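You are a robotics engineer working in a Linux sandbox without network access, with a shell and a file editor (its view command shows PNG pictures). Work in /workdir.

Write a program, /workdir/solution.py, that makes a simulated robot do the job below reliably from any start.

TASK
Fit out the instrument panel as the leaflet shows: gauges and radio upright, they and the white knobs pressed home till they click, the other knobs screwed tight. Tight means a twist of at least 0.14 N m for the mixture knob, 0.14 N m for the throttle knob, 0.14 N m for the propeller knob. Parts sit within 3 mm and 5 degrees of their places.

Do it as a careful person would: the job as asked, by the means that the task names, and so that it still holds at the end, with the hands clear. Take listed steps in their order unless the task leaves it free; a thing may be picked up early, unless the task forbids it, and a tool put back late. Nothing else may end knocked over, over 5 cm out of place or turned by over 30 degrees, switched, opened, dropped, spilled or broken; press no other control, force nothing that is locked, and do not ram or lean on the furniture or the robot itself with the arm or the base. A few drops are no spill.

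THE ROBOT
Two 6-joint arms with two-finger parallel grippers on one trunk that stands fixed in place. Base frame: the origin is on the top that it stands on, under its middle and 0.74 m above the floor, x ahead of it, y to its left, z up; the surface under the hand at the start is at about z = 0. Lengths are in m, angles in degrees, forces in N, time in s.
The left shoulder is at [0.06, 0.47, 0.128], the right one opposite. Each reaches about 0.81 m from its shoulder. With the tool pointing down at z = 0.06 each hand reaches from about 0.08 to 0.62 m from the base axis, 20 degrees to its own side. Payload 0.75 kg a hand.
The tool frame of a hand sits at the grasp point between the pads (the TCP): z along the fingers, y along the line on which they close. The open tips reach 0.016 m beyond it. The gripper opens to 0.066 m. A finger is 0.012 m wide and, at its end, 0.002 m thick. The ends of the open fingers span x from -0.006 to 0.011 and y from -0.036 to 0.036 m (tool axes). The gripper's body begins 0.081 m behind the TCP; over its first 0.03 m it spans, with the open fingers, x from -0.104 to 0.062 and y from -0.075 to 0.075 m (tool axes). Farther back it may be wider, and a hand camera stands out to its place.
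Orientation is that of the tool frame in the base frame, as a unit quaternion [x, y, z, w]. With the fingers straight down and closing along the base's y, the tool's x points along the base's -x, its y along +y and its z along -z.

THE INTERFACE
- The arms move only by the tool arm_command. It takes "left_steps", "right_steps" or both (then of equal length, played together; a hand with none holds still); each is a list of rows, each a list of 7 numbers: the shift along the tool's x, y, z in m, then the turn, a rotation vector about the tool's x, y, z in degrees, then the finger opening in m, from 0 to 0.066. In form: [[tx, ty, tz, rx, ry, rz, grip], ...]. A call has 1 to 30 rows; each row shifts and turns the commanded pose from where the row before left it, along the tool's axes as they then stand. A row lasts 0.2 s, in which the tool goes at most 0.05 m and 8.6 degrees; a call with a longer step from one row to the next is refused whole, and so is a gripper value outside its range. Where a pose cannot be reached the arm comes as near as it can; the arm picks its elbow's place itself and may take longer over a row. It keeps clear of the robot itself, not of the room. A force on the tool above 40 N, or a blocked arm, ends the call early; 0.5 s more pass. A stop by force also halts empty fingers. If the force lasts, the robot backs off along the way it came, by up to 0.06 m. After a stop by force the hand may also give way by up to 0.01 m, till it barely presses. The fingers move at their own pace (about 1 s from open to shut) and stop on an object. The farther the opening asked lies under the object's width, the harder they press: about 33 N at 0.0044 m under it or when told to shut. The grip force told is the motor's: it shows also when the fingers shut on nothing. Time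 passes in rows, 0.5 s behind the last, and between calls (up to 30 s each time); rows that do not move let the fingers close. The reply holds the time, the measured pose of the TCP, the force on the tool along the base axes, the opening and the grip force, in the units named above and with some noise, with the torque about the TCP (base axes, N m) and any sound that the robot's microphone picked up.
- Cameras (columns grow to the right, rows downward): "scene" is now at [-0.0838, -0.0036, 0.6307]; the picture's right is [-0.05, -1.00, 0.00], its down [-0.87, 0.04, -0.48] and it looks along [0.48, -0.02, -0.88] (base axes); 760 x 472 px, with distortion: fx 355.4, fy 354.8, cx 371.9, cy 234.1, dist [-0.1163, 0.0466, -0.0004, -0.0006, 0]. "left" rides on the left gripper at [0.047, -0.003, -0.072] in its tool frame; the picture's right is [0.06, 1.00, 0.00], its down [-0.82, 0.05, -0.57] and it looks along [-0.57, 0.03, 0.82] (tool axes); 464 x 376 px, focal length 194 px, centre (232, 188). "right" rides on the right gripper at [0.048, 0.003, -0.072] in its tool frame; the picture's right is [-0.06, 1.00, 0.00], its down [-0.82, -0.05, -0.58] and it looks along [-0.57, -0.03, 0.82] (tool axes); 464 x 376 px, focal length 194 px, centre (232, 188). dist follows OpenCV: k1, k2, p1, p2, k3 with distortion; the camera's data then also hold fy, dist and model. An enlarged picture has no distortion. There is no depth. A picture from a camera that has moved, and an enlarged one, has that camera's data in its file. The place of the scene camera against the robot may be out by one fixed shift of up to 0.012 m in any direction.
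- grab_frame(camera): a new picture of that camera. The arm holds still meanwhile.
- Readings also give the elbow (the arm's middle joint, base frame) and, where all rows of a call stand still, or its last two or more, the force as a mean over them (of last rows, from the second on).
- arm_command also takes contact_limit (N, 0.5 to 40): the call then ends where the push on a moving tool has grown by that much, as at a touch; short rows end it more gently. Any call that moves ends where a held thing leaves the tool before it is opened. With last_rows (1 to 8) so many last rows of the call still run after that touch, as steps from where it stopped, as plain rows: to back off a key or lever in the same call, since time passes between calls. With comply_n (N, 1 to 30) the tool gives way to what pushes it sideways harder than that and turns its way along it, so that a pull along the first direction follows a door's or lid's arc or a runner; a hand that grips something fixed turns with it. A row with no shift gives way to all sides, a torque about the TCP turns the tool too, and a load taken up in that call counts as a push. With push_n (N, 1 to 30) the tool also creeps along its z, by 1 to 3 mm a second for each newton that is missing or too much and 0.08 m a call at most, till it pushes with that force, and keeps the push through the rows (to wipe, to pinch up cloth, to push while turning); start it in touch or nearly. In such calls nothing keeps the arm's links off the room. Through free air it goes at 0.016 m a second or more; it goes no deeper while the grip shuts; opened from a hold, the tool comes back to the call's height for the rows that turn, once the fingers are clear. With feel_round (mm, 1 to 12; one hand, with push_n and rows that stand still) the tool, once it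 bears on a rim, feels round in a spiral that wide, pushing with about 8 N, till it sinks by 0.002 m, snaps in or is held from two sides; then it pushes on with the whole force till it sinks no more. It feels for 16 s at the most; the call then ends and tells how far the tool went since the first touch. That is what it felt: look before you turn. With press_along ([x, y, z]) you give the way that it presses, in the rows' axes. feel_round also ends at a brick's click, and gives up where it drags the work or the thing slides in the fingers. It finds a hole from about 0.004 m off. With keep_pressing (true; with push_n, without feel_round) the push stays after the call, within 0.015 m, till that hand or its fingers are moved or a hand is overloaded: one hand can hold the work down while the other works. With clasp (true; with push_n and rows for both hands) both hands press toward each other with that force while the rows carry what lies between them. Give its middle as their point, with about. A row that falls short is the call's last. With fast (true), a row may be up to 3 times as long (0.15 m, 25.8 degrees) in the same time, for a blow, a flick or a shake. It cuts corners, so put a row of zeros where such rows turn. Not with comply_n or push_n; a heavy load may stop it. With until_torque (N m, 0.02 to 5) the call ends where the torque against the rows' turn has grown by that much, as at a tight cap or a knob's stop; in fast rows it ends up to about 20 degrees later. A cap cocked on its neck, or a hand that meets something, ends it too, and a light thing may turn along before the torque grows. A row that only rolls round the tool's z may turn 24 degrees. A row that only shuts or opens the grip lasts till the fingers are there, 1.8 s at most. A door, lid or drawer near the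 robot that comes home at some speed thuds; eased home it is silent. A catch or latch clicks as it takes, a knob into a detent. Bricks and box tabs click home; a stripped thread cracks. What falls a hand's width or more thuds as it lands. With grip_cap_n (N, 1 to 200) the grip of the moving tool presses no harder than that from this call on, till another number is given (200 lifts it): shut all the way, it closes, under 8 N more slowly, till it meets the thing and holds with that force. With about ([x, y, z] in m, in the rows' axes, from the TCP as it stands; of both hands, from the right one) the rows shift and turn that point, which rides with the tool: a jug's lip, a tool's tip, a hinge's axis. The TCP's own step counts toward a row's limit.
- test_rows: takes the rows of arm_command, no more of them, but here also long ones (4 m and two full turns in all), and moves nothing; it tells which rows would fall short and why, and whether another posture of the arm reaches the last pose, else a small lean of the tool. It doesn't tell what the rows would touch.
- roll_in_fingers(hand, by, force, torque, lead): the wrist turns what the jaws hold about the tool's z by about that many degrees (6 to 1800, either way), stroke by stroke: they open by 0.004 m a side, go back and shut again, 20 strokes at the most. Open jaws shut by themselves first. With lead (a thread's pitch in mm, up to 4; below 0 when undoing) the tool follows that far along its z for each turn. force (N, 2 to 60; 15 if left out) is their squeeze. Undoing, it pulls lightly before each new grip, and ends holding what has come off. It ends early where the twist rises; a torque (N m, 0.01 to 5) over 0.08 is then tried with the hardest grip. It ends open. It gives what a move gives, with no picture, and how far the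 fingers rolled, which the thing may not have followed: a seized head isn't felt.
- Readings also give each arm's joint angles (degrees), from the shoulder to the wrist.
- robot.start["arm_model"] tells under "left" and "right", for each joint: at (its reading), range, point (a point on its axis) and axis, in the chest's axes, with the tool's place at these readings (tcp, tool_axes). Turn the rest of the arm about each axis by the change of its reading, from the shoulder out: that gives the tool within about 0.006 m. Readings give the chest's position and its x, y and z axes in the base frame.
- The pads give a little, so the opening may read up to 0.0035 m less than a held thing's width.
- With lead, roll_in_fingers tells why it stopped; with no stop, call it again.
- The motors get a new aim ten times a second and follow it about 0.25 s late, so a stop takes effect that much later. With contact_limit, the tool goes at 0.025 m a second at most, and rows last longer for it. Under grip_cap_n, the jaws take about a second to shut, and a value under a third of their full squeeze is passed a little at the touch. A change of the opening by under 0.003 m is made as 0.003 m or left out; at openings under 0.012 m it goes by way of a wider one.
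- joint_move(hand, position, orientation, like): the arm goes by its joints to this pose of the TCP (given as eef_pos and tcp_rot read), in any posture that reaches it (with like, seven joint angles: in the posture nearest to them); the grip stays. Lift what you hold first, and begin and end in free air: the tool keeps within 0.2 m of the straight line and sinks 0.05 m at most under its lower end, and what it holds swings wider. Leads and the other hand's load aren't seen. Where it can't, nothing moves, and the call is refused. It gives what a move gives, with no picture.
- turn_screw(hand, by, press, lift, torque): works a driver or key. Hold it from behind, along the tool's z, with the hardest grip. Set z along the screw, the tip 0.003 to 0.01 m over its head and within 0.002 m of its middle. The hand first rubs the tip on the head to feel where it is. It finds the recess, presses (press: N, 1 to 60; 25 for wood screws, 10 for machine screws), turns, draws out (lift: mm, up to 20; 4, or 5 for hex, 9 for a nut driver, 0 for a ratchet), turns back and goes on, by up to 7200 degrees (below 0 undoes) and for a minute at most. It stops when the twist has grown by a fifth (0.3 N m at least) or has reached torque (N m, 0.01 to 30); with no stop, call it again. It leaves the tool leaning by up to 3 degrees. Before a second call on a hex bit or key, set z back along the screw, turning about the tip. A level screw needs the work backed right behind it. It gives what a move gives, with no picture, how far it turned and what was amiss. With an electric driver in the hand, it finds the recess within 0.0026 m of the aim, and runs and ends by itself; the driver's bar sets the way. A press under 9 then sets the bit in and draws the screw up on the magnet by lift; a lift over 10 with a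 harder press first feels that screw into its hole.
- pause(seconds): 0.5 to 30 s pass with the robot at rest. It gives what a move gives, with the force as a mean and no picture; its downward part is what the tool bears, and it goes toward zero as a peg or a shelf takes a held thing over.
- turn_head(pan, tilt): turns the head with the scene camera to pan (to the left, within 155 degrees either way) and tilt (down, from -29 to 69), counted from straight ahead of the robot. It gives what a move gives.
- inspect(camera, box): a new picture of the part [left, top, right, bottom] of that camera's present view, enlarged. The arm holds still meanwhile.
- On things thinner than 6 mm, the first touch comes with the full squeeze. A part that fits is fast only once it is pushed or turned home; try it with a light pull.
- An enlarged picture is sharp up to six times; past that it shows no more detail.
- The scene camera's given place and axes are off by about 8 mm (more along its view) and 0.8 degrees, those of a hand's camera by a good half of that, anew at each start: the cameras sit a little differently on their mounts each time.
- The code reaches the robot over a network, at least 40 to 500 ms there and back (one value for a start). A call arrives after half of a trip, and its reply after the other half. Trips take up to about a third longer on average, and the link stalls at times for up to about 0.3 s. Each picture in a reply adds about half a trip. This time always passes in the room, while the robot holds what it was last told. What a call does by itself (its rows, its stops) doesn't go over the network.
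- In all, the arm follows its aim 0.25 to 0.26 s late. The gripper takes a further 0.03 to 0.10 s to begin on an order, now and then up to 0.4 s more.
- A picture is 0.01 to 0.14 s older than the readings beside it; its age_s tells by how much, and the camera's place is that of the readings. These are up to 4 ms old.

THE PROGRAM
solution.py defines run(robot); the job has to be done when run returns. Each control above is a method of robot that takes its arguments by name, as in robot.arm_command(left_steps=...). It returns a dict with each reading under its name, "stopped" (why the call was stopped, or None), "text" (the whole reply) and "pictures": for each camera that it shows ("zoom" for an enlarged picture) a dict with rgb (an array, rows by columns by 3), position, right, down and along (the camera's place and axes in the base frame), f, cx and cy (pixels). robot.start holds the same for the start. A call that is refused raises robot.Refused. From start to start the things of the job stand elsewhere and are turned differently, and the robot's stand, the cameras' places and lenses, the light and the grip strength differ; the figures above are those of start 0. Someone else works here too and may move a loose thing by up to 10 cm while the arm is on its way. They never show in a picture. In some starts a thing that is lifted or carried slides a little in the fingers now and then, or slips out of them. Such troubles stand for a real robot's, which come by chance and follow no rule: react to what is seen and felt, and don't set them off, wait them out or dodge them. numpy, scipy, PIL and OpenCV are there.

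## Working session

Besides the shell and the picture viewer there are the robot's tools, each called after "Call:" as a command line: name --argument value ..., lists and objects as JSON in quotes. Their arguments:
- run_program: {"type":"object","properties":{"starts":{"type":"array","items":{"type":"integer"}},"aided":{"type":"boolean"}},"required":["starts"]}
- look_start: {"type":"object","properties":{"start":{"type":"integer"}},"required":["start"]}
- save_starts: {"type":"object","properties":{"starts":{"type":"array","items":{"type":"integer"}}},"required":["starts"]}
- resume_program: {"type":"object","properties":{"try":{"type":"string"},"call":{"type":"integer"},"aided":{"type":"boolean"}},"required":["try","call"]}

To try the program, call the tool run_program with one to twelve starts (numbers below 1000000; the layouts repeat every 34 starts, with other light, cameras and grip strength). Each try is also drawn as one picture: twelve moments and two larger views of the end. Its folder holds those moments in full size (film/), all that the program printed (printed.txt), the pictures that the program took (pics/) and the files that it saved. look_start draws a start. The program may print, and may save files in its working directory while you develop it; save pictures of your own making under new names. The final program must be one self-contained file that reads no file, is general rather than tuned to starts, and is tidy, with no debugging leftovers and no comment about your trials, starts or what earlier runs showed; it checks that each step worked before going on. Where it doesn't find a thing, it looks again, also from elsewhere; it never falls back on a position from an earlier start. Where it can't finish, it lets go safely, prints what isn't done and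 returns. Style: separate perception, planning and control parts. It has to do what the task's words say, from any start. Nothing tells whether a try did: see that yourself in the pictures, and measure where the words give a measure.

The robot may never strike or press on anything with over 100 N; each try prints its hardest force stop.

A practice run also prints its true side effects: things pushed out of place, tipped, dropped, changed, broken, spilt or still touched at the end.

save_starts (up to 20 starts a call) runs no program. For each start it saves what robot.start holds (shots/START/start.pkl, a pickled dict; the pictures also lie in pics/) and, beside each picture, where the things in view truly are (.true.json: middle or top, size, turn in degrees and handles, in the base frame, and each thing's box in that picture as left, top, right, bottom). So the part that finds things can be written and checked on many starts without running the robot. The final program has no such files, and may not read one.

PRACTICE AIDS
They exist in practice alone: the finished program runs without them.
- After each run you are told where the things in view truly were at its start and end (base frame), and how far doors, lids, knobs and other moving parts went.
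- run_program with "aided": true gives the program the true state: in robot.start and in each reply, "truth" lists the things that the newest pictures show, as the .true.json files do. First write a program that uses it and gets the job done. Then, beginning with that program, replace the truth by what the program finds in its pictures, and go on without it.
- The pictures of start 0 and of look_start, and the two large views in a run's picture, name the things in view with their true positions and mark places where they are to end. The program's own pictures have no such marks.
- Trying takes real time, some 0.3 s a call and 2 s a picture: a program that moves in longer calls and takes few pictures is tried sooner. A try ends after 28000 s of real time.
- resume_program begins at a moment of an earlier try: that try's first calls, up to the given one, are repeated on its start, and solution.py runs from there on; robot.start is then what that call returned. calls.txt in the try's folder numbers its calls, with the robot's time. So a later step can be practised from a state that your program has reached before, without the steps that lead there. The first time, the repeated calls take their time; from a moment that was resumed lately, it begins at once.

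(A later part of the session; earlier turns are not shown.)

```bash
cd /workdir; cat src/80_job.py; cut -c1-150 src/90_sheet.py | head -30; cat dev/build.py dev/trace.py dev/ed.py dev/rl.py dev/ov.py
```

```text
class Job:
    TRIES = 10

    def __init__(self, robot):
        self.robot = robot
        self.arms = [Arm(robot, hand) for hand in ("left", "right")]
        self.bench = Bench([arm.kinematics.shoulder for arm in self.arms])
        self.scout = Scout(robot, self.arms, self.bench)
        self.planner = Planner(self.bench, self.arms)

    def prepare(self):
        for arm in self.arms:
            arm.reset_aim()
        self.scout.find_fixtures()
        self.scout.survey()
        for arm in self.arms:
            self.scout.calibrate(arm)

    def fit(self, part):
        """Carry a part leg by leg until it is home. Gives what is amiss, or None."""
        amiss = "it keeps moving"
        for _ in range(self.TRIES):
            carry = None
            try:
                self.scout.locate(part)
                leg = self.planner.next_leg(part)
                if leg is None:
                    part.frame = None
                    raise Trouble(f"no hand can take the {part.name}")
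                carry = Carry(part, leg, self.scout)
                carry.run()
                amiss = None if part.fitted else amiss
            except Trouble as trouble:
                amiss = str(trouble)
                print("Trouble:", amiss)
                if carry:
                    carry.give_up(self.planner)
            if part.fitted:
                break
        return amiss

    def work(self):
        self.prepare()
        for part in self.bench.parts:
            amiss = self.fit(part)
            print(f"Not done: the {part.name}: {amiss}" if amiss else f"Fitted the {part.name}")
        self.scout.park()


def run(robot):
    Job(robot).work()
# The printing on the dials, the panel and the radio, as one PNG sheet at three pixels a millimetre.
SHEET = """
iVBORw0KGgoAAAANSUhEUgAAA/AAAADkBAMAAADN3tItAAAAMFBMVEUAAAA8PDx4eHi0tLTr6+sojNeCPhLmfQAeqjzmyADIIyPa2qiMw+i0ln08FAoAAABc
Hn4vAAA+VUlEQVR42u29f7Bk110f+Pn2zOi1IHp9zh0HyVDx9L3PtcjBC2ONU4mrqFjL2sVCFWQgNmsolmj/iAXForRUYefJLHZbIdYbSNlvbS+2tbvlKeMs
XkSFMa5doHCMTNiChNLM4NrECpXp2yMtwo797vl2j23102jud/849/fvftP9JHveqak3/eP2veec7+/v+f4AjsbROBq3z6DDetDmX/7CGTz9ph8fHu35bQT4
vxoBwMY+AOBNj9zqnAf8ytpExUeArwc7cA7n7Ys7P3Hgezkhwzl1GTT0XzF72Pu+y7eMyrM9AE+8E3C0+RYBfAx24J/s3Bm/fP17Dni3rZtTnDx1Cb3TlwCS
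lxvkp3wAJ09dAuBsTg8MBL2VSsCnxRwGA+mt+wFvH1V9+v++/QC38hQAHe2VAsh92YndzkalLw8wXvNXb/vhu9O3n/jkW39GfdMDvl8L4LePlycMBcTEoACQ
foUA/pZ455f+bok0XvjR6Tc54E/8SP13//7sskBHhhCUASD5zw51eCol9swrb2m4/0LFhy/84vvXva7ja4X72eZvLy6xzzcZvAmYTfve3LTk1vMuvTyAd0JG
zIA4IfieXk7D3zz3C9Vf/Olbf63W8N28VX4wH66X4k+cvbXvi0xVCAgjZT6YAmIA/XJRPOuI5cTELgwAy1mawQ9esS8WKbvvR///Yi14b1kObK6X1bfD9cR4
qX0OJjmuCmMA/bKZ0ASLevEwjGWn85oHoxf76UZsjHdbIf+yyfhOStXm2VHbJef+fSd67bmAyWp20RAGROz3hz6MAoBJMiWZAIBaxsC85+82f/+L+nABT60K
ijPscOdzGxstV2xg9NZOeKYB8atpyfiAe7jaPXkqJvCK+WQUv7b7vLb4yelj+fefXqMcO17lTmhRUEh/tf3G//zKxvZ7d/Ofjc/n32/v4B2f6kBcpxXLpEZK
AtA3Dxfwbsh5Lp+ZagiAdNiB42/+KI+S/RndvAzgSZDqndpKLvm2NQqyCoqXNhNJd9BgTlwpf/bR/fz7n8U+bnZR8GaqeQnmUAGPmQYgfoHMLR4yAOqk2X8R
i/jlnf8i5h9ixPzBhxJx/8b3Hyrg2WkBvLQv7CyA8eP5z/Z3C5y+D+BEB22+CNgKWX+I2r2Ygq+myPXdDvuD/mg/2p83PfmJUxM/lV3ze37bbtQI+NO1KXhV
drwZ1HK5AQPU4Rjhn18B9tsuGvd3AfzY7zQipneVJcg/MLbloxFOGOTt8eEBfpgjaW2mw2lOEnbgQJs/CHwUAPBrw9QujF7JdwUPAlg8uotfnDbrU+dxLiKp
jVH2hf0ufnMewLl2rd7QsEmdJ9W6MMvoP7po1OtHGAPA8bMtEhVFVh76JYWKDtOcN6zyqq6TY5Ed9icCw2IUwb2sPv8BsDEGgHe3wB0AsBvz090MY93P/znf
DnjhOjVZdeT0MSwfb7poEfGEE83k1Ulld3E4BK8BQGa6YHSoCknYOO+/uhJZ73X+ufkfYNTfBfDCtB3u+/Hf/cxb7CZ/dzPvG+14pjqfheX0bZt8InFLNJD8
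huX0GTSpBDx3IWbSwaEAnqwhm0fGIplYwPfchnlvRvvy+OtrGfn8Mwvr1Xl3K9xTkO5WXrbf2YFTx6osDNqdFGdTom6U8Xk8qeYwZuZW2fUFzjgwhxNTYh9t
8shYfGeqJ5nT6K2Z88IH6q/ZH1mAvfBjXSZ2bhSBPXmxD2yci6GevmoEfB0vtyA3phvBAx/dabpsZ7+EKCXNDgiLOjTI84p0oswU8IZrh7v4zhCAFOzLPOAH
PgByG3hQTPD/RTGKyFFwEjw3P1mvf5d9YRuFF1aLGpVeVQI+XkCdt8RKuMk0nWYzwe/X8J7Cl6NaktdDwOhhcXeKB/E9LUDvMCw6Y234HOoXrXbDAHoD00rw
d767gByO6/bcGH8leHY3zxnrd7J57LaxenJUiyQ1yJgeVLPTJ8pCqFFCYbeO5GWm473O7WyRCeiB382ttAJTjoGsi748rM0xMNM2gj/2u0WNVGtolSzX4HWn
AQDP1PL3c6NuGLDRDHhpCWmhIuVxM8F3HycaXCXCBQTTkjenQFo4YvdrB7x1KRRkIZU1JDNpJfid8vYxtGQ067mljZvj1nmNbsVzF8C0cMscTdGw2iN94iAb
WoMsxgAwvRYeTkMDwASHY8NXYMMSalJK8HeWVZIJA8ZkVju3XHrSJuDTF6PlAb+5CMpctSDis6tx4K+K4KuxRQGBDyBoNeWNDxuasX4bfgU/ieD0WBUGFRXZ
11nF/r0t9L5RfNFs3+UBP/2Tsd9M8lqKBF9hY/cPtquqwmZOVGm/jf/GCNntPPSANnyt1VBL3VRly9N3jwDgRuXdiswjIvn/qnldG6NIvicvUrBvtAF+c4Hv
f//lJpLPuyId+MDj26WrDnhEen+FKhkbNm3OmeSgbL2KPTnL8H8A8Kp2k3Y2ABy72EWNikj+3K92Wtco92ID2D/fhdX/CvD37npzI+BzJBoy7qmI/zp7sF0t
83rJWA20VRsc4mT8O+46c5mkZFfGeGlqPBu9Sh/nc/3xCLi341PnnwE2FuO/33rhbunFqFHtSwD/zP3A8fGvcJPAMnnldXME/KtVqHaVxmrWmUC6ZtPh5Lj7
Wh23fg07nEzDalmkB0GVare7/TgwBkhBU8HBV9YTF6fxszv7L3RQYDYajLd6wG/+CgD8vf6ko4hHMMW7ALzYBr+uo2ysBmm0lR5kLE2jM4EpOeY+ubxGuCNc
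Nt7DTKZVttx+fzF6CYDnkqtLXsgScv2zjfF4t1Vb3+/qzSlRvBWy80ZOzzmCv6cK0lcOuq0VukG60cpkNfte5rQgx0zXnEo3WTJPszI6awScHz/+RwAIpLUu
aA6G3MKv9p/pn2/XmXdjpp68qDyTKwPeEtyfNRgiFCu3sT/Z3n9zNZy+WTmgrOIc+GLqmfsa1bsugTVt128CwEdfUBnNoaDZFPUU6j8K4ObSxup+1dFMCfCb
0UnAEI4Lz1M9r3QmppQwAHJ0z/Ini0t5Xn8LtjTV6mwFji6TSf1jnJc/n65xfBEA9lMhJpxF1cAYvxBuBHl+t0lJS6Gcf2F/M2pl9WMAeOkRkNY9rbVbDmLT
MQiUHsw0gG9UkNjowDtyLn8IpXOyz+ScyWIajO1XOOBHAHCn9fXrCrtQJsVzAPF3y5y1A6fvJuOfGQHAnw1BCkpYoXQYCrIyVwHahuhYfeBEdvonNs4dcEM2
# build.py            -> dev/lib.py only
# build.py final      -> solution.py = src
# build.py dev [only=a,b] [resume=RUN:CALL] [extra.py ...]
import sys,glob,os,pickle,base64
os.chdir('/workdir')
parts=[open(f).read().strip('\n') for f in sorted(glob.glob('src/*.py'))]
def join(ps): return '\n\n\n'.join(ps)+'\n'
open('dev/lib.py','w').write(join(parts))
if len(sys.argv)>1:
    for a in sys.argv[1:]:
        if a=='dev': parts.append(open('dev/trace.py').read())
        elif a.startswith('only='): parts.append('ONLY=%r'%a[5:].split(','))
        elif a.startswith('resume='):
            r,c=a[7:].split(':'); d=glob.glob(f'runs/{r}*')[0]; S=pickle.load(open(d+'/states.pkl','rb'))
            b=base64.b64encode(S[int(c)]).decode(); parts.append('BASE[0]=%s\nSTATE="""\n%s"""'%(c,'\n'.join(b[i:i+100] for i in range(0,len(b),100))))
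        elif a!='final': parts.append(open('dev/'+a).read())
    open('solution.py','w').write(join(parts))
# ---- dev layer: logging, tracing, part subsets, resume ----
import pickle, time, traceback, copyreg
np.set_printoptions(precision=4,suppress=True,linewidth=170)
ONLY=None; STATE=None; SIGHTS=[]; MOVES=[]; LOG=[]; TR=[]; STATES={}; BASE=[0]
class Log:
    def __init__(s,robot):
        s.r=robot; s.items=[('start',{},s.strip(robot.start))]; s.Refused=robot.Refused; s.start=robot.start; s.truth={}; s.keep(robot.start); s.time=0
    def keep(s,r):
        for t in r.get('truth',[]) or []: s.truth[t['name']]=t
        s.time=r.get('time',getattr(s,'time',0))
    def strip(s,r):
        d=dict(r); d['pictures']={c:{k:v for k,v in p.items() if k!='rgb'} for c,p in r.get('pictures',{}).items()}
        return d
    def __getattr__(s,name):
        f=getattr(s.r,name)
        def g(**kw):
            t=time.time()
            r=f(**kw); d=s.strip(r); d['real']=time.time()-t
            s.items.append((name,kw,d)); s.keep(r)
            e=[l for l in r.get('text','').split('\n') if l.startswith(('heard','stopped')) and 'None' not in l] if name!='grab_frame' else []
            if r.get('heard') or r.get('stopped'): tr('      !',r.get('heard'),r.get('stopped'))
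            return r
        return g
    def save(s):
        for n,o in(('log',s.items),('sights',SIGHTS),('moves',MOVES),('states',STATES)): pickle.dump(o,open(n+'.pkl','wb'))
        open('trace.txt','w').write('\n'.join(TR)+'\n')
def n_(): return len(LOG[0].items)-1
def tr(*a): TR.append('%4d '%n_()+' '.join(str(x) for x in a))
def mm(T): v=six(T); return '['+' '.join('%.1f'%x for x in np.r_[v[:3]*1000,np.degrees(v[3:])])+']'
def at(T): return None if T is None else '(%.0f %.0f %.1f y%.0f l%.1f)'%(*(T[:3,3]*1000),yaw_of(T),lean_of(T))
def dw(a,b):
    d=a@inverse(b); return '['+' '.join('%.1f'%x for x in np.r_[(a-b)[:3,3]*1000,np.degrees(six(d)[3:])])+']'
def wrap(cls,name,before=None,after=None):
    f=getattr(cls,name)
    def g(self,*a,**k):
        if before: before(self,*a,**k)
        r=f(self,*a,**k)
        if after: after(self,r,*a,**k)
        return r
    setattr(cls,name,g)
wrap(Arm,'look',after=lambda s,r,*a,**k: SIGHTS.append(dict(call=n_(),hand=s.hand,frame=r.frame,tool=s.tool,q=s.q,opening=s.opening)))
wrap(Head,'look',after=lambda s,r,*a,**k: SIGHTS.append(dict(call=n_(),frame=r.frame)))
wrap(Arm,'send',after=lambda s,r,aims,**o: MOVES.append(dict(call=n_(),hand=s.hand,aim=aims[-1],q=s.q,tool=s.tool,way=s.way.copy(),ok=r,opt=o,n=len(aims))))
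def force(arm): return np.round(LOG[0].items[-1][2].get(arm.hand+'_wrist_force',[0]),0)
wrap(Arm,'settle',after=lambda s,r,goal,*a,**k: tr('      settle',dw(s.tool,goal)))
wrap(Arm,'travel',after=lambda s,r,goal,*a,**k: tr('      travel',s.hand,at(goal@FINGERS_DOWN),dw(s.tool,goal)))
wrap(Arm,'press',after=lambda s,r,q,f: tr('      press',f,force(s),at(s.tool@FINGERS_DOWN)))
wrap(Arm,'set_grip',after=lambda s,r,o,**k: tr('      grip',round(o,4),'->',s.opening))
wrap(Arm,'twist',after=lambda s,r,a,*b,**k: tr('      twist',round(a),'->',round(s.twist_angle,1),k,at(s.tool@FINGERS_DOWN)))
def _m(s,r,sights,frame,reach,spread):
    if len(TR) and DEPTH[0]==0: tr('      measure',s.name,'%.1f/%.1f'%(r.agreeing,r.in_view),at(r.frame),'moved',dw(r.frame,frame)); SIGHTS[-1].setdefault('fits',[]).append((s.name,frame,r.frame))
DEPTH=[0]; wrap(Part,'measure',after=_m)
_fp=find_part
def find_part(part,views,others):
    DEPTH[0]+=1
    try: r=_fp(part,views,others)
    finally: DEPTH[0]-=1
    T=[t for t in (LOG[0].items[-1][2].get('truth') or [])+list(LOG[0].truth.values()) if t['name'].split()[0]==part.name.split()[0] and 'radio knob'!=t['name']]
    tr('    found',part.name,at(r),'truth',(T[0]['centre'],T[0]['yaw']) if T else ''); SIGHTS[-1].setdefault('fits',[]).append((part.name,r,r))
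    return r
wrap(Scout,'panel_seen_by',after=lambda s,r,*a,**k: tr('      panel',dw(r,s.bench.panel.frame)))
wrap(Scout,'find_fixtures',after=lambda s,r: tr('panel',at(s.bench.panel.frame),'leaflet',at(s.bench.leaflet[1].frame)))
wrap(Scout,'calibrate',after=lambda s,r,a: tr('calibrated',a.hand,a.calibration.errors[:6].round(1),(a.calibration.errors[6:12]*1000).round(1),np.degrees(a.calibration.errors[12:]).round(1)))
for _n in('survey','sweep'): wrap(Scout,_n,before=lambda s,*a,_n=_n: tr('  '+_n))
wrap(Carry,'run',before=lambda s: tr('  LEG',s.part.name,s.arm.hand,'tilt',s.grasp.tilt,'w',s.grasp.width,'merit %.0f'%s.leg.merit,at(s.leg.start),'->',at(s.leg.end),'home' if s.leg.ends_home else ''))
for _n in [n for n,v in vars(Carry).items() if callable(v) and not n.startswith('_') and n not in('run','measure','regauge','check_grip','tool_for','clicked','height_over','regrip')]:
    wrap(Carry,_n,before=lambda s,*a,_n=_n,**k: tr('    '+_n))
wrap(Carry,'height_over',after=lambda s,r,home: tr('      over home',dw(s.arm.tool@s.held,home)))
def state(job):
    A=[{k:v for k,v in vars(a).items() if k not in('robot','calibration','kinematics')} for a in job.arms]
    C=[{k:v for k,v in vars(a.calibration).items() if k!='kinematics'} for a in job.arms]
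    st=dict(job.robot.start); st.pop('truth',None)
    st['pictures']={c:dict(p,rgb=None,shape=np.shape(p['rgb'])) for c,p in st['pictures'].items()}
    return pickle.dumps(dict(arms=A,cal=C,start=st,panel=job.bench.panel.frame,leaflet=[vars(s) for s in job.bench.leaflet],parts=[(p.frame,p.fitted) for p in job.bench.parts],head=job.scout.head.error))
_fit=Job.fit
def fit(self,part):
    if ONLY and part.name.split()[0] not in ONLY or part.fitted: return None if part.fitted else 'skipped'
    STATES[n_()+BASE[0]]=state(self); tr('PART',part.name,'call',n_()+BASE[0],'t=%.0f'%LOG[0].time,'real %.0f'%(time.time()-T0)); r=_fit(self,part); LOG[0].save(); return r
Job.fit=fit
_print=print
def print(*a):
    tr('PRINT',*a)
    if 'skipped' not in str(a): _print(n_(),*a)
T0=time.time(); _run=run
def run(robot):
    R=Log(robot); LOG.append(R)
    if STATE:
        S=pickle.loads(base64.b64decode(STATE)); R.start=S['start']
        for p in R.start['pictures'].values(): p['rgb']=np.zeros(p['shape'],np.uint8)
        _fpan=find_panel; globals()['find_panel']=lambda s:S['panel']
        def prepare(job):
            globals()['find_panel']=_fpan
            for a,A,C in zip(job.arms,S['arms'],S['cal']): vars(a).update(A); vars(a.calibration).update(C)
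            job.bench.leaflet=[Solid(**s) for s in S['leaflet']]; job.scout.head.error=S['head']
            for p,(f,k) in zip(job.bench.parts,S['parts']): p.frame,p.fitted=f,k
        Job.prepare=prepare
    try: _run(R)
    finally: tr('END t=%.0f'%R.time,'real %.0f'%(time.time()-T0)); R.save()
import os
os.chdir('/workdir')
def sub(f,a,b):
    f='src/'+f if not '/' in f else f
    s=open(f).read(); assert a in s,(f,a); open(f,'w').write(s.replace(a,b,1))
def cut(f,a,b,new):
    f='src/'+f if not '/' in f else f
    s=open(f).read(); i=s.index(a); j=s.index(b,i) if b else len(s); open(f,'w').write(s[:i]+new+s[j:])
# run loader: R=Run('010_start0'); R.pic(call) -> picture dict ; R.sight(call)
from common import load,mont,pickle,glob,os,sys
from lib import *
np.set_printoptions(precision=4,suppress=True,linewidth=180)
def mm(T): v=six(T); return np.r_[v[:3]*1000,np.degrees(v[3:])].round(2)
def ex(text): return [l for l in text.split('\n') if not l.startswith(('left_','right_','chest','head pan','left joints','right joints'))]
class Run:
    def __init__(s,name):
        s.dir=glob.glob(f'/workdir/runs/{name}*')[0]; s.L=pickle.load(open(s.dir+'/log.pkl','rb'))
        fs=[f[:-4] for f in sorted(glob.glob(s.dir+'/pics/*.png'),key=lambda f:int(os.path.basename(f).split('_')[0]))]
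        calls=[i for i,(n,k,d) in enumerate(s.L) if i and d['pictures']]; fs=fs[len(fs)-len(calls):]
        s.files=dict(zip(calls,fs)); s.S={d['call']:d for d in pickle.load(open(s.dir+'/sights.pkl','rb'))}
    def pic(s,c): return load(s.files[c])
    def img(s,c): return cv2.imread(s.files[c]+'.png')
    def sight(s,c,mask=True):
        d=s.S[c]; return Sight(s.pic(c),d['frame'],[placed(d['tool'],p) for p in Hand.fingers(d['opening'])] if mask and 'tool' in d else None)
    def show(s,calls,cols=4,scale=1,path='/workdir/tmp/m.png'):
        ims=[]
        for c in calls:
            c=min(s.files,key=lambda k:abs(k-c)); i=s.img(c)
            if i.shape[1]>500: i=cv2.resize(i,(604,376),interpolation=cv2.INTER_AREA)[:,70:534].copy()
            cv2.putText(i,str(c),(4,18),0,0.6,(255,0,255),2); ims.append(i)
        mont(ims,cols,path,scale)
def draw(sight,solids,crop=None,size=300,col=(0,255,0),img=None):
    im=np.ascontiguousarray(sight.rgb[...,::-1].astype(np.uint8)) if img is None else img
    im=(im*(0.7+0.3*sight.clear[...,None])).astype(np.uint8)
    px=sight.project(np.concatenate([s.corners() for s in solids]) if crop is None else crop); c=(px.min(0)+px.max(0))/2; r=(px.max(0)-px.min(0)).max()*0.7; k=size/2/r
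    M=np.array([[k,0,size/2-k*c[0]],[0,k,size/2-k*c[1]]]); im=cv2.warpAffine(im,M,(size,size),flags=cv2.INTER_CUBIC)
    for s in solids:
        p=sight.project(s.corners())@M[:,:2].T+M[:,2]; cv2.polylines(im,[cv2.convexHull((p*16).astype(np.int32))],True,col,1,cv2.LINE_AA,4)
    return im
if __name__=='__main__':
    R=Run(sys.argv[1]); a=sys.argv[2:]
    if len(a)==1 and '-' in a[0]: lo,hi=map(int,a[0].split('-')); calls=[c for c in R.files if lo<=c<=hi]
    else: calls=list(map(int,a))
    n=len(calls); R.show(calls,min(n,4 if n<=12 else 6),0.85 if n<=8 else 0.7 if n<=12 else 0.55)
from rl import *
def overlay(S,part,frame,reach=0.001,size=460,feats=None,crop=None):
    im=np.ascontiguousarray(S.rgb[...,::-1].clip(0,255).astype(np.uint8)); im=(im*(0.75+0.25*S.clear[...,None])).astype(np.uint8)
    px=S.project(part.corners(frame) if crop is None else crop); c=(px.min(0)+px.max(0))/2; r=(px.max(0)-px.min(0)).max()*0.6; k=size/2/r
    M=np.array([[k,0,size/2-k*c[0]],[0,k,size/2-k*c[1]]]); im=cv2.warpAffine(im,M,(size,size),flags=cv2.INTER_CUBIC)
    f=lambda p:tuple(int(v) for v in (M[:,:2]@p+M[:,2])*16)
    for ft in feats or part.features:
        if isinstance(ft,Edges):
            for a,b in S.project(placed(frame,ft.border(S,frame))): cv2.line(im,f(a),f(b),(0,255,0),1,cv2.LINE_AA,4)
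        for pt,pix,w in ft.marks(S,frame,reach)[0]:
            p=S.project(placed(frame,pt)); ok=np.linalg.norm(w@(p-pix))<4
            cv2.circle(im,f(pix),24 if isinstance(ft,Edges) else 50,(255,0,0) if ok else (0,0,255),-1,cv2.LINE_AA,4)
    return im
if __name__=='__main__':
    R=Run(sys.argv[1]); K={p.name:p for p in kit()}; ims=[]
    for c in map(int,sys.argv[2:]):
        S=R.sight(c)
        for n,f0,f in R.S[c].get('fits',[]):
            if f is not None: im=overlay(S,K[n],f); cv2.putText(im,str(c),(4,18),0,0.6,(255,0,255),2); ims.append(im)
    mont(ims,min(len(ims),3 if len(ims)<7 else 4),'/workdir/tmp/m.png',1 if len(ims)<7 else 0.8)
```

```bash
cd /workdir/dev; python3 build.py; cat t_find.py; time python3 t_find.py 2>&1 | tail -50
```

```text
from rl import *
import time
PATCHES=[((x,y,0),(0.36,0.5)) for x in (0.12,0.47) for y in (-0.44,0,0.44)]
for s in range(6):
    d=f'/workdir/runs/007_start{s}'; L=pickle.load(open(d+'/log.pkl','rb')); T=L[0][2]['truth']+[t for x in L[1:] for t in x[2].get('truth',[])]
    h=Head(None); h.whole=h.sight(load(d+'/pics/012_scene')); B=Bench([(0.06,.47,.128),(0.06,-.47,.128)]); P=B.panel; P.frame=find_panel(h.whole); z=h.sight(load(d+'/pics/015_zoom'))
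    f=P.measure([z],P.frame,0.015,[.01,.01,.015,1,1,3]); P.frame=h.level_by(f.frame); sc,F=find_leaflet(h.whole); B.set_leaflet(F)
    t=[t for t in T if t['name']=='leaflet'][0]; print(s,'leaflet',round(sc,2),mm(F),t['centre'],t['yaw']+90)
    views=[(h.sight(load(d+'/pics/%s_zoom'%n)),(x,y,0),(0.36,0.5)) for n,x,y in (('005',.12,.44),('006',.47,.44),('009',.12,-.44),('010',.47,-.44),('013',.12,0),('014',.47,0))]
    for p in B.parts:
        t0=time.time(); p.frame=find_part(p,views,B.solids(p))
        if p.frame is None: print('  ',p.name,'NOT FOUND'); continue
        c=p.corners(); c=(c.min(0)+c.max(0))/2; t=min(T,key=lambda t:np.linalg.norm(np.array(t['centre'])[:2]-c[:2]))
        print('  ',p.name,t['name'],((c-t['centre'])*1000).round(),round(wrapped(yaw_of(p.frame)-t['yaw'])),round(lean_of(p.frame)),round(time.time()-t0,1))
   horizon gauge horizon gauge [-14.  -0.  -0.] 0 0 4.5
   altitude gauge altitude gauge [-15.   1.  -0.] 0 0 3.8
   turn gauge turn gauge [-13.   0.   0.] 1 0 3.8
   heading gauge heading gauge [-13.  -1.  -0.] 1 0 3.7
   climb gauge climb gauge [-14.  -2.  -0.] 1 0 3.5
   radio radio module [-12.   7.   1.] 1 81 5.0
   volume knob radio knob [-14.   6.   0.] -39 0 0.1
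   tuning knob radio knob [-14.  12.   0.] -161 0 0.1
   mixture knob mixture knob [-14.   6.  -0.] -7 0 0.0
   propeller knob propeller knob [-13.   3.   0.] -4 0 0.1
   throttle knob throttle knob [-15.   6.  -0.] 106 0 0.1
3 leaflet 0.83 [520. -52.   0.   0.   0.  -2.] [0.623, -0.034, 0.133] -1.0
   airspeed gauge airspeed gauge [ -9. -18.  -0.] -1 0 2.7
   horizon gauge horizon gauge [-11. -12.  -0.] -1 0 3.2
   altitude gauge altitude gauge [ -7. -17.  -0.] -1 0 2.7
   turn gauge turn gauge [ -7. -20.  -0.] -1 0 2.8
   heading gauge heading gauge [ -7. -14.   0.] -1 0 2.8
   climb gauge climb gauge [ -2. -16.   0.] -1 0 3.5
   radio radio module [-26. -12.   2.] 0 81 5.6
   volume knob radio knob [-12. -12.   0.] -71 0 0.2
   tuning knob radio knob [-18. -11.   0.] -172 0 0.1
   mixture knob mixture knob [-15. -18.   0.] -108 0 0.1
   propeller knob propeller knob [-20. -12.   0.] 41 0 0.1
   throttle knob throttle knob [-22. -14.  -0.] 14 0 0.3
4 leaflet 0.63 [548. -20.   0.   0.   0.   8.] [0.633, -0.001, 0.133] 7.0
   airspeed gauge airspeed gauge [ 2. -1. -0.] 1 0 3.5
   horizon gauge horizon gauge [ 2. -2. -0.] 0 0 4.1
   altitude gauge altitude gauge [ 1. -1. -0.] 1 0 3.6
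   turn gauge turn gauge [ 1. -0.  0.] 1 0 4.0
   heading gauge heading gauge [ 1. -1. -0.] 0 0 3.6
   climb gauge climb gauge [ 2. -3.  0.] 0 0 3.5
   radio radio module [ -1. -11.   1.] 0 81 4.1
   volume knob radio knob [ 3. -5.  0.] -45 0 0.4
   tuning knob radio knob [ 3. -5.  0.] 78 0 0.4
   mixture knob mixture knob [ 2. -4. -0.] 129 0 0.1
   propeller knob propeller knob [ 4. -6.  0.] 165 0 0.1
   throttle knob throttle knob [ 3. -4. -0.] -23 0 0.1
5 leaflet 0.85 [536.  52.   0.   0.   0.   4.] [0.636, 0.053, 0.133] 4.0
   airspeed gauge airspeed gauge [-8.  4. -0.] 0 0 3.7
   horizon gauge horizon gauge [-11.   3.  -0.] 1 0 4.7
   altitude gauge altitude gauge [-9.  4. -0.] 0 0 3.9
   turn gauge turn gauge [-9.  4.  0.] 0 0 4.0
   heading gauge heading gauge [-9.  3.  0.] 0 0 3.7
   climb gauge climb gauge [-10.   4.   0.] 0 0 3.7
   radio radio module [-3.  2.  0.] 0 80 4.7
   volume knob radio knob [-7.  4.  0.] -126 0 0.4
   tuning knob radio knob [-4.  4.  0.] 118 0 0.2
   mixture knob mixture knob [-5.  4. -0.] 57 0 0.1
   propeller knob propeller knob [-8.  5.  0.] 167 0 0.1
   throttle knob throttle knob [-4.  4. -0.] -53 0 0.1
real	2m48.566s
user	2m48.355s
sys	0m0.429s
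```

```bash
cd /workdir/dev; sed -i 's/for s in range(6):/for s in map(int,sys.argv[1:] or range(6)):/' t_find.py; (python3 t_find.py 0 > /workdir/tmp/a0.txt & python3 t_find.py 1 > /workdir/tmp/a1.txt; wait); cat /workdir/tmp/a0.txt /workdir/tmp/a1.txt; python3 build.py dev resume=015:272
```

```text
0 leaflet 0.84 [548. -16.   0.   0.   0.   8.] [0.625, -0.008, 0.133] 7.0
   airspeed gauge airspeed gauge [13.  9. -0.] 0 0 3.9
   horizon gauge horizon gauge [14.  7. -0.] 0 0 3.9
   altitude gauge altitude gauge [14. 10. -0.] 0 0 3.9
   turn gauge turn gauge [13.  4.  0.] 1 0 4.0
   heading gauge heading gauge [14.  7. -0.] 1 0 3.9
   climb gauge climb gauge [14.  8.  0.] 1 0 3.9
   radio radio module [10. -3.  2.] 1 81 5.5
   volume knob radio knob [14.  2.  0.] 165 0 0.2
   tuning knob NOT FOUND
   mixture knob mixture knob [14.  1.  0.] -112 0 0.1
   propeller knob propeller knob [10. -1.  0.] 37 0 0.1
   throttle knob throttle knob [11. -0. -0.] -157 0 0.4
1 leaflet 0.84 [ 524. -224.    0.    0.    0.   -4.] [0.626, -0.233, 0.133] -5.0
   airspeed gauge airspeed gauge [-9.  4. -0.] 0 0 3.9
   horizon gauge horizon gauge [-10.   4.  -0.] 0 0 4.6
   altitude gauge altitude gauge [-6.  0. -0.] 0 0 3.9
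   turn gauge turn gauge [-9.  4. -0.] 0 0 3.9
   heading gauge heading gauge [-7.  1. -0.] 0 0 4.0
   climb gauge climb gauge [-10.   4.   0.] 0 0 3.8
   radio radio module [-12.  10.   1.] 0 81 6.7
   volume knob radio knob [-11.  10.   0.] -164 0 0.2
   tuning knob NOT FOUND
   mixture knob mixture knob [-10.  10.   0.] -152 0 0.1
   propeller knob propeller knob [-10.   9.   0.] 18 0 0.1
   throttle knob throttle knob [-10.  11.  -0.] -162 0 0.3
```

Call:
resume_program --try "015_start4" --call 272 --aided true

```text
start 4: the program ran to its end; ended at 861 s after 392 calls; force stops 5, the hardest at 40 N; side effects: none; picture: runs/017_start4/film.png
truly, at the start (base frame, m): airspeed gauge middle [0.382, 0.288, 0.017], turned 134.0 degrees; horizon gauge middle [0.223, 0.311, 0.023], turned 70.0 degrees; altitude gauge middle [0.413, 0.455, 0.02], turned -32.0 degrees; turn gauge middle [0.545, 0.312, 0.018], turned -26.0 degrees; heading gauge middle [0.279, 0.456, 0.021], turned -145.0 degrees; climb gauge middle [0.108, 0.28, 0.015], turned -80.0 degrees; radio module middle [0.196, -0.347, 0.016], turned 83.0 degrees; radio knob middle [0.394, -0.17, 0.007], turned 45.0 degrees; radio knob middle [0.312, -0.225, 0.007], turned -78.0 degrees; mixture knob middle [0.451, -0.098, 0.01], turned -129.0 degrees; throttle knob middle [0.479, -0.15, 0.01], turned 23.0 degrees; propeller knob middle [0.178, -0.189, 0.01], turned -165.0 degrees; leaflet middle [0.633, -0.001, 0.133], turned -83.0 degrees
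truly, at the end (base frame, m): airspeed gauge middle [0.366, 0.168, 0.047], turned -90.0 degrees; horizon gauge middle [0.366, 0.092, 0.041], turned -91.0 degrees; altitude gauge middle [0.366, 0.016, 0.044], turned -90.0 degrees; turn gauge middle [0.288, 0.168, 0.045], turned -90.0 degrees; heading gauge middle [0.288, 0.092, 0.042], turned -90.0 degrees; climb gauge middle [0.288, 0.016, 0.048], turned -90.0 degrees; radio module middle [0.212, 0.092, 0.049], turned -90.0 degrees; radio knob middle [0.212, 0.132, 0.072], turned 19.0 degrees; radio knob middle [0.212, 0.052, 0.07], turned -17.0 degrees; mixture knob middle [0.224, -0.072, 0.084], turned -69.0 degrees; throttle knob middle [0.364, -0.072, 0.084], turned 64.0 degrees; propeller knob middle [0.294, -0.072, 0.084], turned 130.0 degrees
0 Fitted the airspeed gauge
0 Fitted the horizon gauge
0 Fitted the altitude gauge
0 Fitted the turn gauge
0 Fitted the heading gauge
0 Fitted the climb gauge
63 Fitted the radio
132 Trouble: the volume knob does not click home
136 Not done: the volume knob: the volume knob does not click home
191 Fitted the tuning knob
251 Fitted the mixture knob
330 Fitted the propeller knob
391 Fitted the throttle knob
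```

```bash
cd /workdir; cut -c1-170 runs/017_start4/trace.txt | sed -n 1,215p
```

```text
   0 PRINT Fitted the airspeed gauge
   0 PRINT Fitted the horizon gauge
   0 PRINT Fitted the altitude gauge
   0 PRINT Fitted the turn gauge
   0 PRINT Fitted the heading gauge
   0 PRINT Fitted the climb gauge
   0 PART radio call 272 t=0 real 0
   0   LEG radio right tilt 48 w 0.006 merit 24 (213 -354 18.4 y84 l80.5) -> (213 -354 36.0 y0 l0.0) 
   0     pick_up
   1       travel left (270 500 300.0 y0 l0.0) [0.1 -0.1 -0.3 0.2 0.5 0.0]
   2       travel right (228 -316 90.8 y174 l32.5) [1.0 -0.3 -2.9 -0.5 0.3 -0.5]
   3       measure radio 12.2/20.0 (214 -354 18.0 y84 l80.3) moved [1.6 -0.4 -0.4 -0.5 -0.2 -0.2]
   5       measure radio 10.6/15.7 (214 -355 18.0 y84 l80.2) moved [0.1 -0.3 -0.0 -0.2 -0.1 -0.0]
   8       settle [-0.5 0.2 0.2 -0.7 1.3 -0.2]
   9       grip 0 -> 0.0048
  10       measure radio 4.9/9.1 (213 -354 18.1 y85 l80.0) moved [-1.7 0.1 0.1 -0.1 -0.1 0.8]
  12       measure radio 6.5/8.7 (216 -355 76.6 y84 l81.0) moved [0.1 -0.3 0.4 1.1 1.1 -0.7]
  12     put_down
  12     carry_over
  13       travel right (253 -344 100.2 y89 l48.0) [0.3 -0.8 -0.9 0.1 0.2 -0.4]
  14       measure radio 6.8/8.7 (213 -355 84.6 y-1 l0.8) moved [0.0 -0.5 -0.7 -0.1 0.6 -0.2]
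  16       measure radio 8.0/8.7 (214 -356 42.5 y0 l0.5) moved [-0.0 -0.6 -0.7 -0.6 -0.1 0.1]
  17     let_go
  19       grip 0.02 -> 0.0197
  21   LEG radio right tilt -12 w 0.034 merit 25 (213 -354 36.0 y0 l0.0) -> (214 86 61.0 y-90 l0.0) home
  21     pick_up
  22       travel right (213 -354 106.8 y180 l12.0) [-1.1 -0.8 -0.6 0.0 -0.1 -0.4]
  23       measure radio 16.8/16.8 (213 -355 35.7 y0 l0.1) moved [0.0 -1.3 -0.3 -0.0 0.1 0.1]
  25       measure radio 16.6/16.7 (213 -356 35.5 y0 l0.2) moved [0.1 -0.2 -0.2 -0.1 0.1 -0.0]
  29       settle [-0.2 0.5 0.1 0.3 0.1 -0.2]
  30       grip 0 -> 0.0332
  31       measure radio 15.1/16.0 (213 -355 35.6 y0 l0.5) moved [-0.1 0.5 0.1 -0.2 0.0 -0.2]
  33       measure radio 15.0/16.0 (212 -355 94.7 y0 l1.0) moved [0.2 -0.3 0.4 -0.1 0.0 0.1]
  33     snap_in
  33     carry_over
  36       travel right (214 85 117.9 y90 l12.0) [1.0 -0.7 1.4 -0.1 -0.1 -0.1]
  37       measure radio 15.6/16.0 (215 85 108.0 y-90 l0.2) moved [0.1 0.1 -0.4 0.0 -0.1 0.0]
  37     line_up
  39       panel [0.0 0.0 0.0 0.0 0.0 0.0]
  40       settle [0.3 0.2 -0.7 0.0 0.1 0.1]
  41       measure radio 15.5/16.0 (214 85 89.0 y-90 l0.0) moved [-0.3 -0.7 -1.2 -0.0 -0.1 0.1]
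  43       measure radio 15.3/16.0 (214 86 81.0 y-90 l0.3) moved [-0.1 -0.1 -0.1 -0.0 0.1 -0.0]
  43       over home [-0.4 0.2 20.0 0.3 0.1 0.0]
  44     press_till_click
  45       press 8 [ 8. 21. 15.] (214 86 71.9 y91 l12.5)
  46       press 15 [ 9. 27. 20.] (214 86 71.7 y91 l12.5)
  47       ! None stopped in row 1 (right hand): the force on the tool passed its limit at 40 N (the readings are from after the stop); the commanded pose is now the meas
  47       press 22 [-1. -6. -1.] (214 86 71.8 y91 l12.5)
  47     let_go
  48       grip 0.048 -> 0.0481
  50     sits_home
  51       panel [-0.1 -0.0 0.0 0.0 0.0 0.0]
  52       measure radio 16.3/16.7 (214 86 61.2 y-90 l0.4) moved [-0.1 0.2 0.1 0.4 0.2 -0.1]
  52     press_on_face
  53       grip 0 -> 0.0
  55     press_till_click
  56       press 8 [ 3. 13. 16.] (216 85 79.0 y90 l12.7)
  57       press 15 [ 1.  8. 18.] (217 84 78.7 y90 l12.3)
  58       ! snap stopped in row 1 (right hand): the force on the tool passed its limit at 40 N (the readings are from after the stop); the commanded pose is now the meas
  58       press 22 [ -3. -10.  -3.] (218 84 78.3 y90 l12.2)
  60       grip 0.048 -> 0.0483
  61     sits_home
  62       panel [0.0 0.0 0.0 0.0 0.0 0.0]
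  63       measure radio 16.5/16.8 (214 86 60.0 y-90 l0.4) moved [0.0 0.5 -1.0 0.4 0.1 -0.1]
  63 PRINT Fitted the radio
  63 PART volume knob call 335 t=378 real 72
  63   LEG volume knob right tilt -24 w 0.0191 merit 25 (396 -174 14.6 y90 l0.0) -> (214 126 77.0 y60 l0.0) home
  63     pick_up
  64       travel right (396 -181 80.3 y90 l24.0) [1.2 -0.4 -0.8 -0.2 -0.0 -0.2]
  65       measure volume knob 10.6/12.0 (399 -175 14.9 y90 l0.0) moved [2.6 -0.1 0.2 -0.0 0.0 -0.0]
  67       measure volume knob 11.0/12.0 (399 -175 14.7 y90 l0.1) moved [-0.1 -0.3 -0.2 -0.0 0.0 -0.0]
  71       settle [0.9 0.2 0.7 0.0 0.3 -0.2]
  72       grip 0 -> 0.0174
  73       measure volume knob 8.7/8.8 (401 -175 14.9 y90 l0.2) moved [1.2 0.0 -0.1 -0.3 0.2 -0.0]
  75       measure volume knob 9.0/9.0 (401 -177 77.1 y90 l0.4) moved [0.2 -0.6 0.5 -0.1 -0.0 0.0]
  75     snap_in
  75     carry_over
  76       travel right (211 120 111.9 y60 l24.3) [-0.7 0.4 -0.8 0.1 0.0 0.2]
  77       measure volume knob 8.6/8.8 (213 126 104.2 y61 l0.1) moved [0.1 -0.0 -0.5 -0.2 0.1 0.0]
  77     line_up
  79       panel [0.0 0.0 0.0 0.0 0.0 0.0]
  83       settle [-0.6 1.1 0.8 0.2 -0.2 -0.3]
  84       measure volume knob 8.5/8.9 (213 127 90.1 y60 l0.3) moved [-0.1 -0.1 -0.2 -0.0 -0.0 -0.0]
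  85       panel [0.0 0.0 0.0 0.0 0.0 0.0]
  89       settle [0.9 0.5 0.7 0.0 -0.1 -0.3]
  90       measure volume knob 8.6/8.9 (215 126 90.2 y60 l0.2) moved [-0.1 0.0 -0.1 0.0 -0.0 0.0]
  91       panel [0.0 -0.1 -0.0 -0.0 -0.0 0.0]
  95       settle [-0.4 -1.1 -2.4 -0.7 -0.2 0.4]
  96       measure volume knob 8.9/8.9 (214 125 87.3 y61 l0.6) moved [0.0 0.1 0.3 0.0 -0.0 0.0]
  98       measure volume knob 6.5/9.0 (215 127 82.3 y60 l0.3) moved [0.6 -0.5 -1.1 -0.5 0.3 0.0]
  98       over home [1.1 1.8 5.3 0.3 0.1 0.0]
  99     press_till_click
 100       press 8 [ 2. -3.  9.] (211 121 86.3 y60 l25.2)
 101       press 15 [ 6. 14. 16.] (210 119 82.6 y60 l24.5)
 102       press 22 [10. 26. 21.] (211 119 82.3 y59 l24.2)
 103       press 29 [10. 19. 23.] (209 116 78.5 y59 l23.2)
 104       press 36 [11. 21. 28.] (210 116 78.5 y59 l23.1)
 104     let_go
 106       grip 0.0331 -> 0.033
 108     sits_home
 109       panel [-0.3 0.1 -0.0 -0.0 -0.0 0.0]
 110       measure volume knob 10.4/12.0 (213 125 78.0 y60 l0.4) moved [-0.3 -0.3 1.0 -0.4 0.2 -0.0]
 110     press_on_face
 111       grip 0 -> 0.0
 113     press_till_click
 114       press 8 [ 2.  2. 12.] (210 122 94.3 y60 l23.5)
 115       press 15 [ 5.  7. 18.] (210 122 94.3 y60 l23.4)
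 116       ! None stopped in row 1 (right hand): the force on the tool passed its limit at 40 N (the readings are from after the stop); the commanded pose is now the meas
 116       press 22 [ -2. -12.  -3.] (210 121 95.4 y60 l23.4)
 118       grip 0.0331 -> 0.033
 119     sits_home
 120       panel [0.0 0.0 0.0 0.0 0.0 0.0]
 121       measure volume knob 9.6/12.0 (214 126 78.1 y60 l0.5) moved [-0.2 0.2 1.1 -0.5 0.2 -0.0]
 121     press_on_face
 122       grip 0 -> 0.0
 124     press_till_click
 125       press 8 [ 0. 10. 15.] (213 121 94.1 y60 l23.1)
 126       press 15 [ 6. 26. 21.] (214 121 93.9 y59 l23.1)
 127       ! None stopped in row 1 (right hand): the force on the tool passed its limit at 40 N (the readings are from after the stop); the commanded pose is now the meas
 127       press 22 [-0. -1. -0.] (215 120 95.4 y59 l23.0)
 129       grip 0.0331 -> 0.033
 130     sits_home
 131       panel [0.0 0.0 0.0 0.0 0.0 0.0]
 132       measure volume knob 10.0/12.0 (213 126 78.1 y60 l0.5) moved [-0.4 -0.0 1.1 -0.4 0.2 -0.0]
 132 PRINT Trouble: the volume knob does not click home
 132     give_up
 134       grip 0.0331 -> 0.033
 136 PRINT Not done: the volume knob: the volume knob does not click home
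 136 PART tuning knob call 408 t=449 real 144
 136   LEG tuning knob right tilt 0 w 0.0191 merit 30 (315 -230 14.7 y30 l0.0) -> (214 46 77.0 y90 l0.0) home
 136     pick_up
 137       travel right (315 -230 81.7 y30 l0.0) [0.5 1.4 1.0 0.5 -0.3 0.0]
 138       measure tuning knob 10.8/12.0 (317 -231 14.8 y30 l0.0) moved [2.0 -0.3 0.1 -0.0 0.0 0.0]
 140       measure tuning knob 10.9/12.0 (317 -230 14.7 y30 l0.1) moved [-0.3 0.1 -0.1 -0.0 0.0 0.0]
 141       settle [-0.3 -0.1 -0.3 0.1 -0.0 0.0]
 142       grip 0 -> 0.0172
 143       measure tuning knob 8.6/9.0 (317 -230 14.3 y30 l0.5) moved [0.6 0.4 1.4 -0.1 -0.1 0.0]
 145       measure tuning knob 8.4/9.1 (316 -230 75.3 y30 l0.4) moved [-0.1 0.0 0.9 0.3 -0.0 0.0]
 145     snap_in
 145     carry_over
 148       travel right (214 45 110.8 y91 l0.2) [0.9 -0.5 0.3 0.2 0.3 -0.4]
 149       measure tuning knob 8.6/9.1 (215 45 105.9 y90 l0.4) moved [0.1 -0.6 0.0 -0.1 0.1 0.0]
 149     line_up
 151       panel [0.0 0.0 0.0 0.0 0.0 0.0]
 155       settle [-0.0 0.4 1.1 -0.1 -0.0 -0.1]
 156       measure tuning knob 8.4/8.7 (214 46 91.2 y90 l0.3) moved [0.1 -0.3 0.6 -0.2 0.1 -0.0]
 158       measure tuning knob 8.3/8.7 (214 46 85.2 y90 l0.3) moved [0.0 -0.3 -0.1 -0.2 -0.0 -0.0]
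 158       over home [0.0 0.5 8.2 0.3 -0.2 -0.2]
 160       measure tuning knob 8.1/8.7 (213 45 92.7 y91 l0.6) moved [-0.0 -0.0 0.1 -0.0 -0.1 0.0]
 160     line_up
 162       panel [0.0 0.0 0.0 0.0 0.0 0.0]
 166       settle [0.2 0.2 1.1 0.7 0.3 0.1]
 167       measure tuning knob 8.2/8.7 (214 46 90.9 y90 l0.7) moved [-0.1 0.1 0.3 0.0 -0.0 -0.0]
 169       measure tuning knob 8.3/8.7 (214 45 84.7 y90 l1.2) moved [0.0 -0.2 -0.0 -0.0 0.1 0.0]
 169       over home [0.1 -0.3 7.7 1.2 0.2 0.0]
 171       measure tuning knob 8.4/8.7 (214 45 92.7 y90 l0.2) moved [-0.4 -0.3 -0.1 -0.0 -0.0 0.0]
 171     line_up
 173       panel [0.0 0.0 0.0 0.0 0.0 0.0]
 177       settle [0.5 -0.1 0.2 -0.3 0.4 0.1]
 178       measure tuning knob 8.4/8.7 (215 45 89.5 y90 l0.7) moved [0.3 0.0 -0.2 -0.2 0.0 0.0]
 180       measure tuning knob 8.4/8.8 (215 45 77.9 y90 l0.2) moved [0.3 0.1 -0.3 -0.0 0.0 0.0]
 180       over home [0.3 0.8 0.9 0.0 0.2 0.1]
 181     press_till_click
 182       press 8 [10. 28.  5.] (214 44 82.7 y91 l1.1)
 183       press 15 [ 7. 20.  5.] (214 44 82.6 y91 l1.3)
 184       press 22 [2. 7. 6.] (214 44 82.7 y91 l1.5)
 185       press 29 [ 8. 27. 17.] (214 44 82.5 y91 l1.6)
 186       ! snap stopped in row 1 (right hand): the force on the tool passed its limit at 40 N (the readings are from after the stop); the commanded pose is now the meas
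 186       press 36 [0. 4. 0.] (214 44 81.4 y91 l1.8)
 186     let_go
 187       grip 0.0331 -> 0.0334
 189     sits_home
 190       panel [0.0 0.0 0.0 0.0 0.0 0.0]
 191       measure tuning knob 10.7/12.0 (215 46 77.0 y90 l0.5) moved [0.2 0.1 -0.0 -0.5 -0.0 -0.0]
 191 PRINT Fitted the tuning knob
 191 PART mixture knob call 463 t=497 real 203
 191   LEG mixture knob right tilt 0 w 0.0277 merit 30 (453 -102 20.0 y0 l0.0) -> (227 -78 100.0 y60 l0.0) home
 191     pick_up
 192       travel right (453 -102 83.6 y0 l0.0) [0.4 -1.0 -1.4 0.2 0.4 -0.2]
 193       measure mixture knob 11.5/12.0 (455 -102 20.8 y0 l0.0) moved [1.9 -0.2 0.8 0.0 -0.0 0.0]
 195       measure mixture knob 11.6/12.0 (454 -102 20.5 y0 l0.0) moved [-0.3 0.1 -0.3 0.0 -0.0 0.0]
 196       settle [-0.2 0.0 -0.1 -0.1 0.4 -0.2]
 197       grip 0 -> 0.0269
 198       measure mixture knob 9.4/9.7 (455 -103 19.4 y0 l0.1) moved [1.0 -0.0 1.9 0.2 0.5 -0.0]
 200       measure mixture knob 9.5/9.7 (454 -103 82.1 y-0 l0.4) moved [-0.0 -0.4 1.0 0.1 -0.2 0.0]
 200     screw_on
 200     carry_over
 201       travel right (227 -79 123.5 y60 l0.4) [0.2 -1.1 -6.9 -0.8 0.1 0.3]
 202       measure mixture knob 9.4/9.7 (227 -79 115.2 y61 l0.7) moved [0.0 -0.0 0.1 0.0 -0.1 0.0]
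 202     line_up
 204       panel [0.3 0.4 0.5 -0.0 0.0 0.0]
 207       settle [-0.1 0.3 -0.0 0.1 0.2 0.0]
 208       measure mixture knob 9.4/9.7 (227 -78 106.7 y60 l0.2) moved [0.1 -0.3 0.2 -0.0 0.0 0.0]
 208     thread_catches
 210       twist 160 -> 159.0 {'until_torque': 0.15} (228 -77 100.2 y-94 l1.8)
 212       measure mixture knob 9.2/9.8 (227 -77 99.6 y-94 l0.5) moved [-0.1 1.1 -1.1 -0.8 0.1 -0.0]
 212       over home [-0.1 0.9 -0.9 0.4 0.6 -154.6]
 212     run_down
 214       grip 0.0387 -> 0.0389
 215       twist -160 -> -159.3 {} (227 -77 102.4 y-136 l1.3)
 215       settle [0.0 0.4 -1.7 1.3 0.1 0.0]
 216       grip 0 -> 0.0273
 217       twist 160 -> 159.3 {'until_torque': 0.12} (227 -77 102.3 y-95 l1.2)
 218       grip 0.0387 -> 0.0382
 219       twist -160 -> -159.7 {} (227 -76 102.9 y-136 l1.6)
 220       settle [-0.7 0.5 -0.1 1.4 0.3 0.3]
 221       grip 0 -> 0.0271
 222       twist 160 -> 159.2 {'until_torque': 0.12} (227 -78 102.9 y-95 l1.1)
 223       grip 0.0387 -> 0.0386
 224       twist -160 -> -159.7 {} (227 -78 103.2 y-136 l0.9)
 224       settle [-0.2 -0.6 0.8 0.9 0.2 0.0]
 225       grip 0 -> 0.0262
 226       twist 160 -> 159.5 {'until_torque': 0.12} (227 -78 103.0 y-95 l1.1)
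 227       grip 0.0387 -> 0.0391
 228       twist -160 -> -159.2 {} (228 -78 103.2 y-136 l1.2)
```

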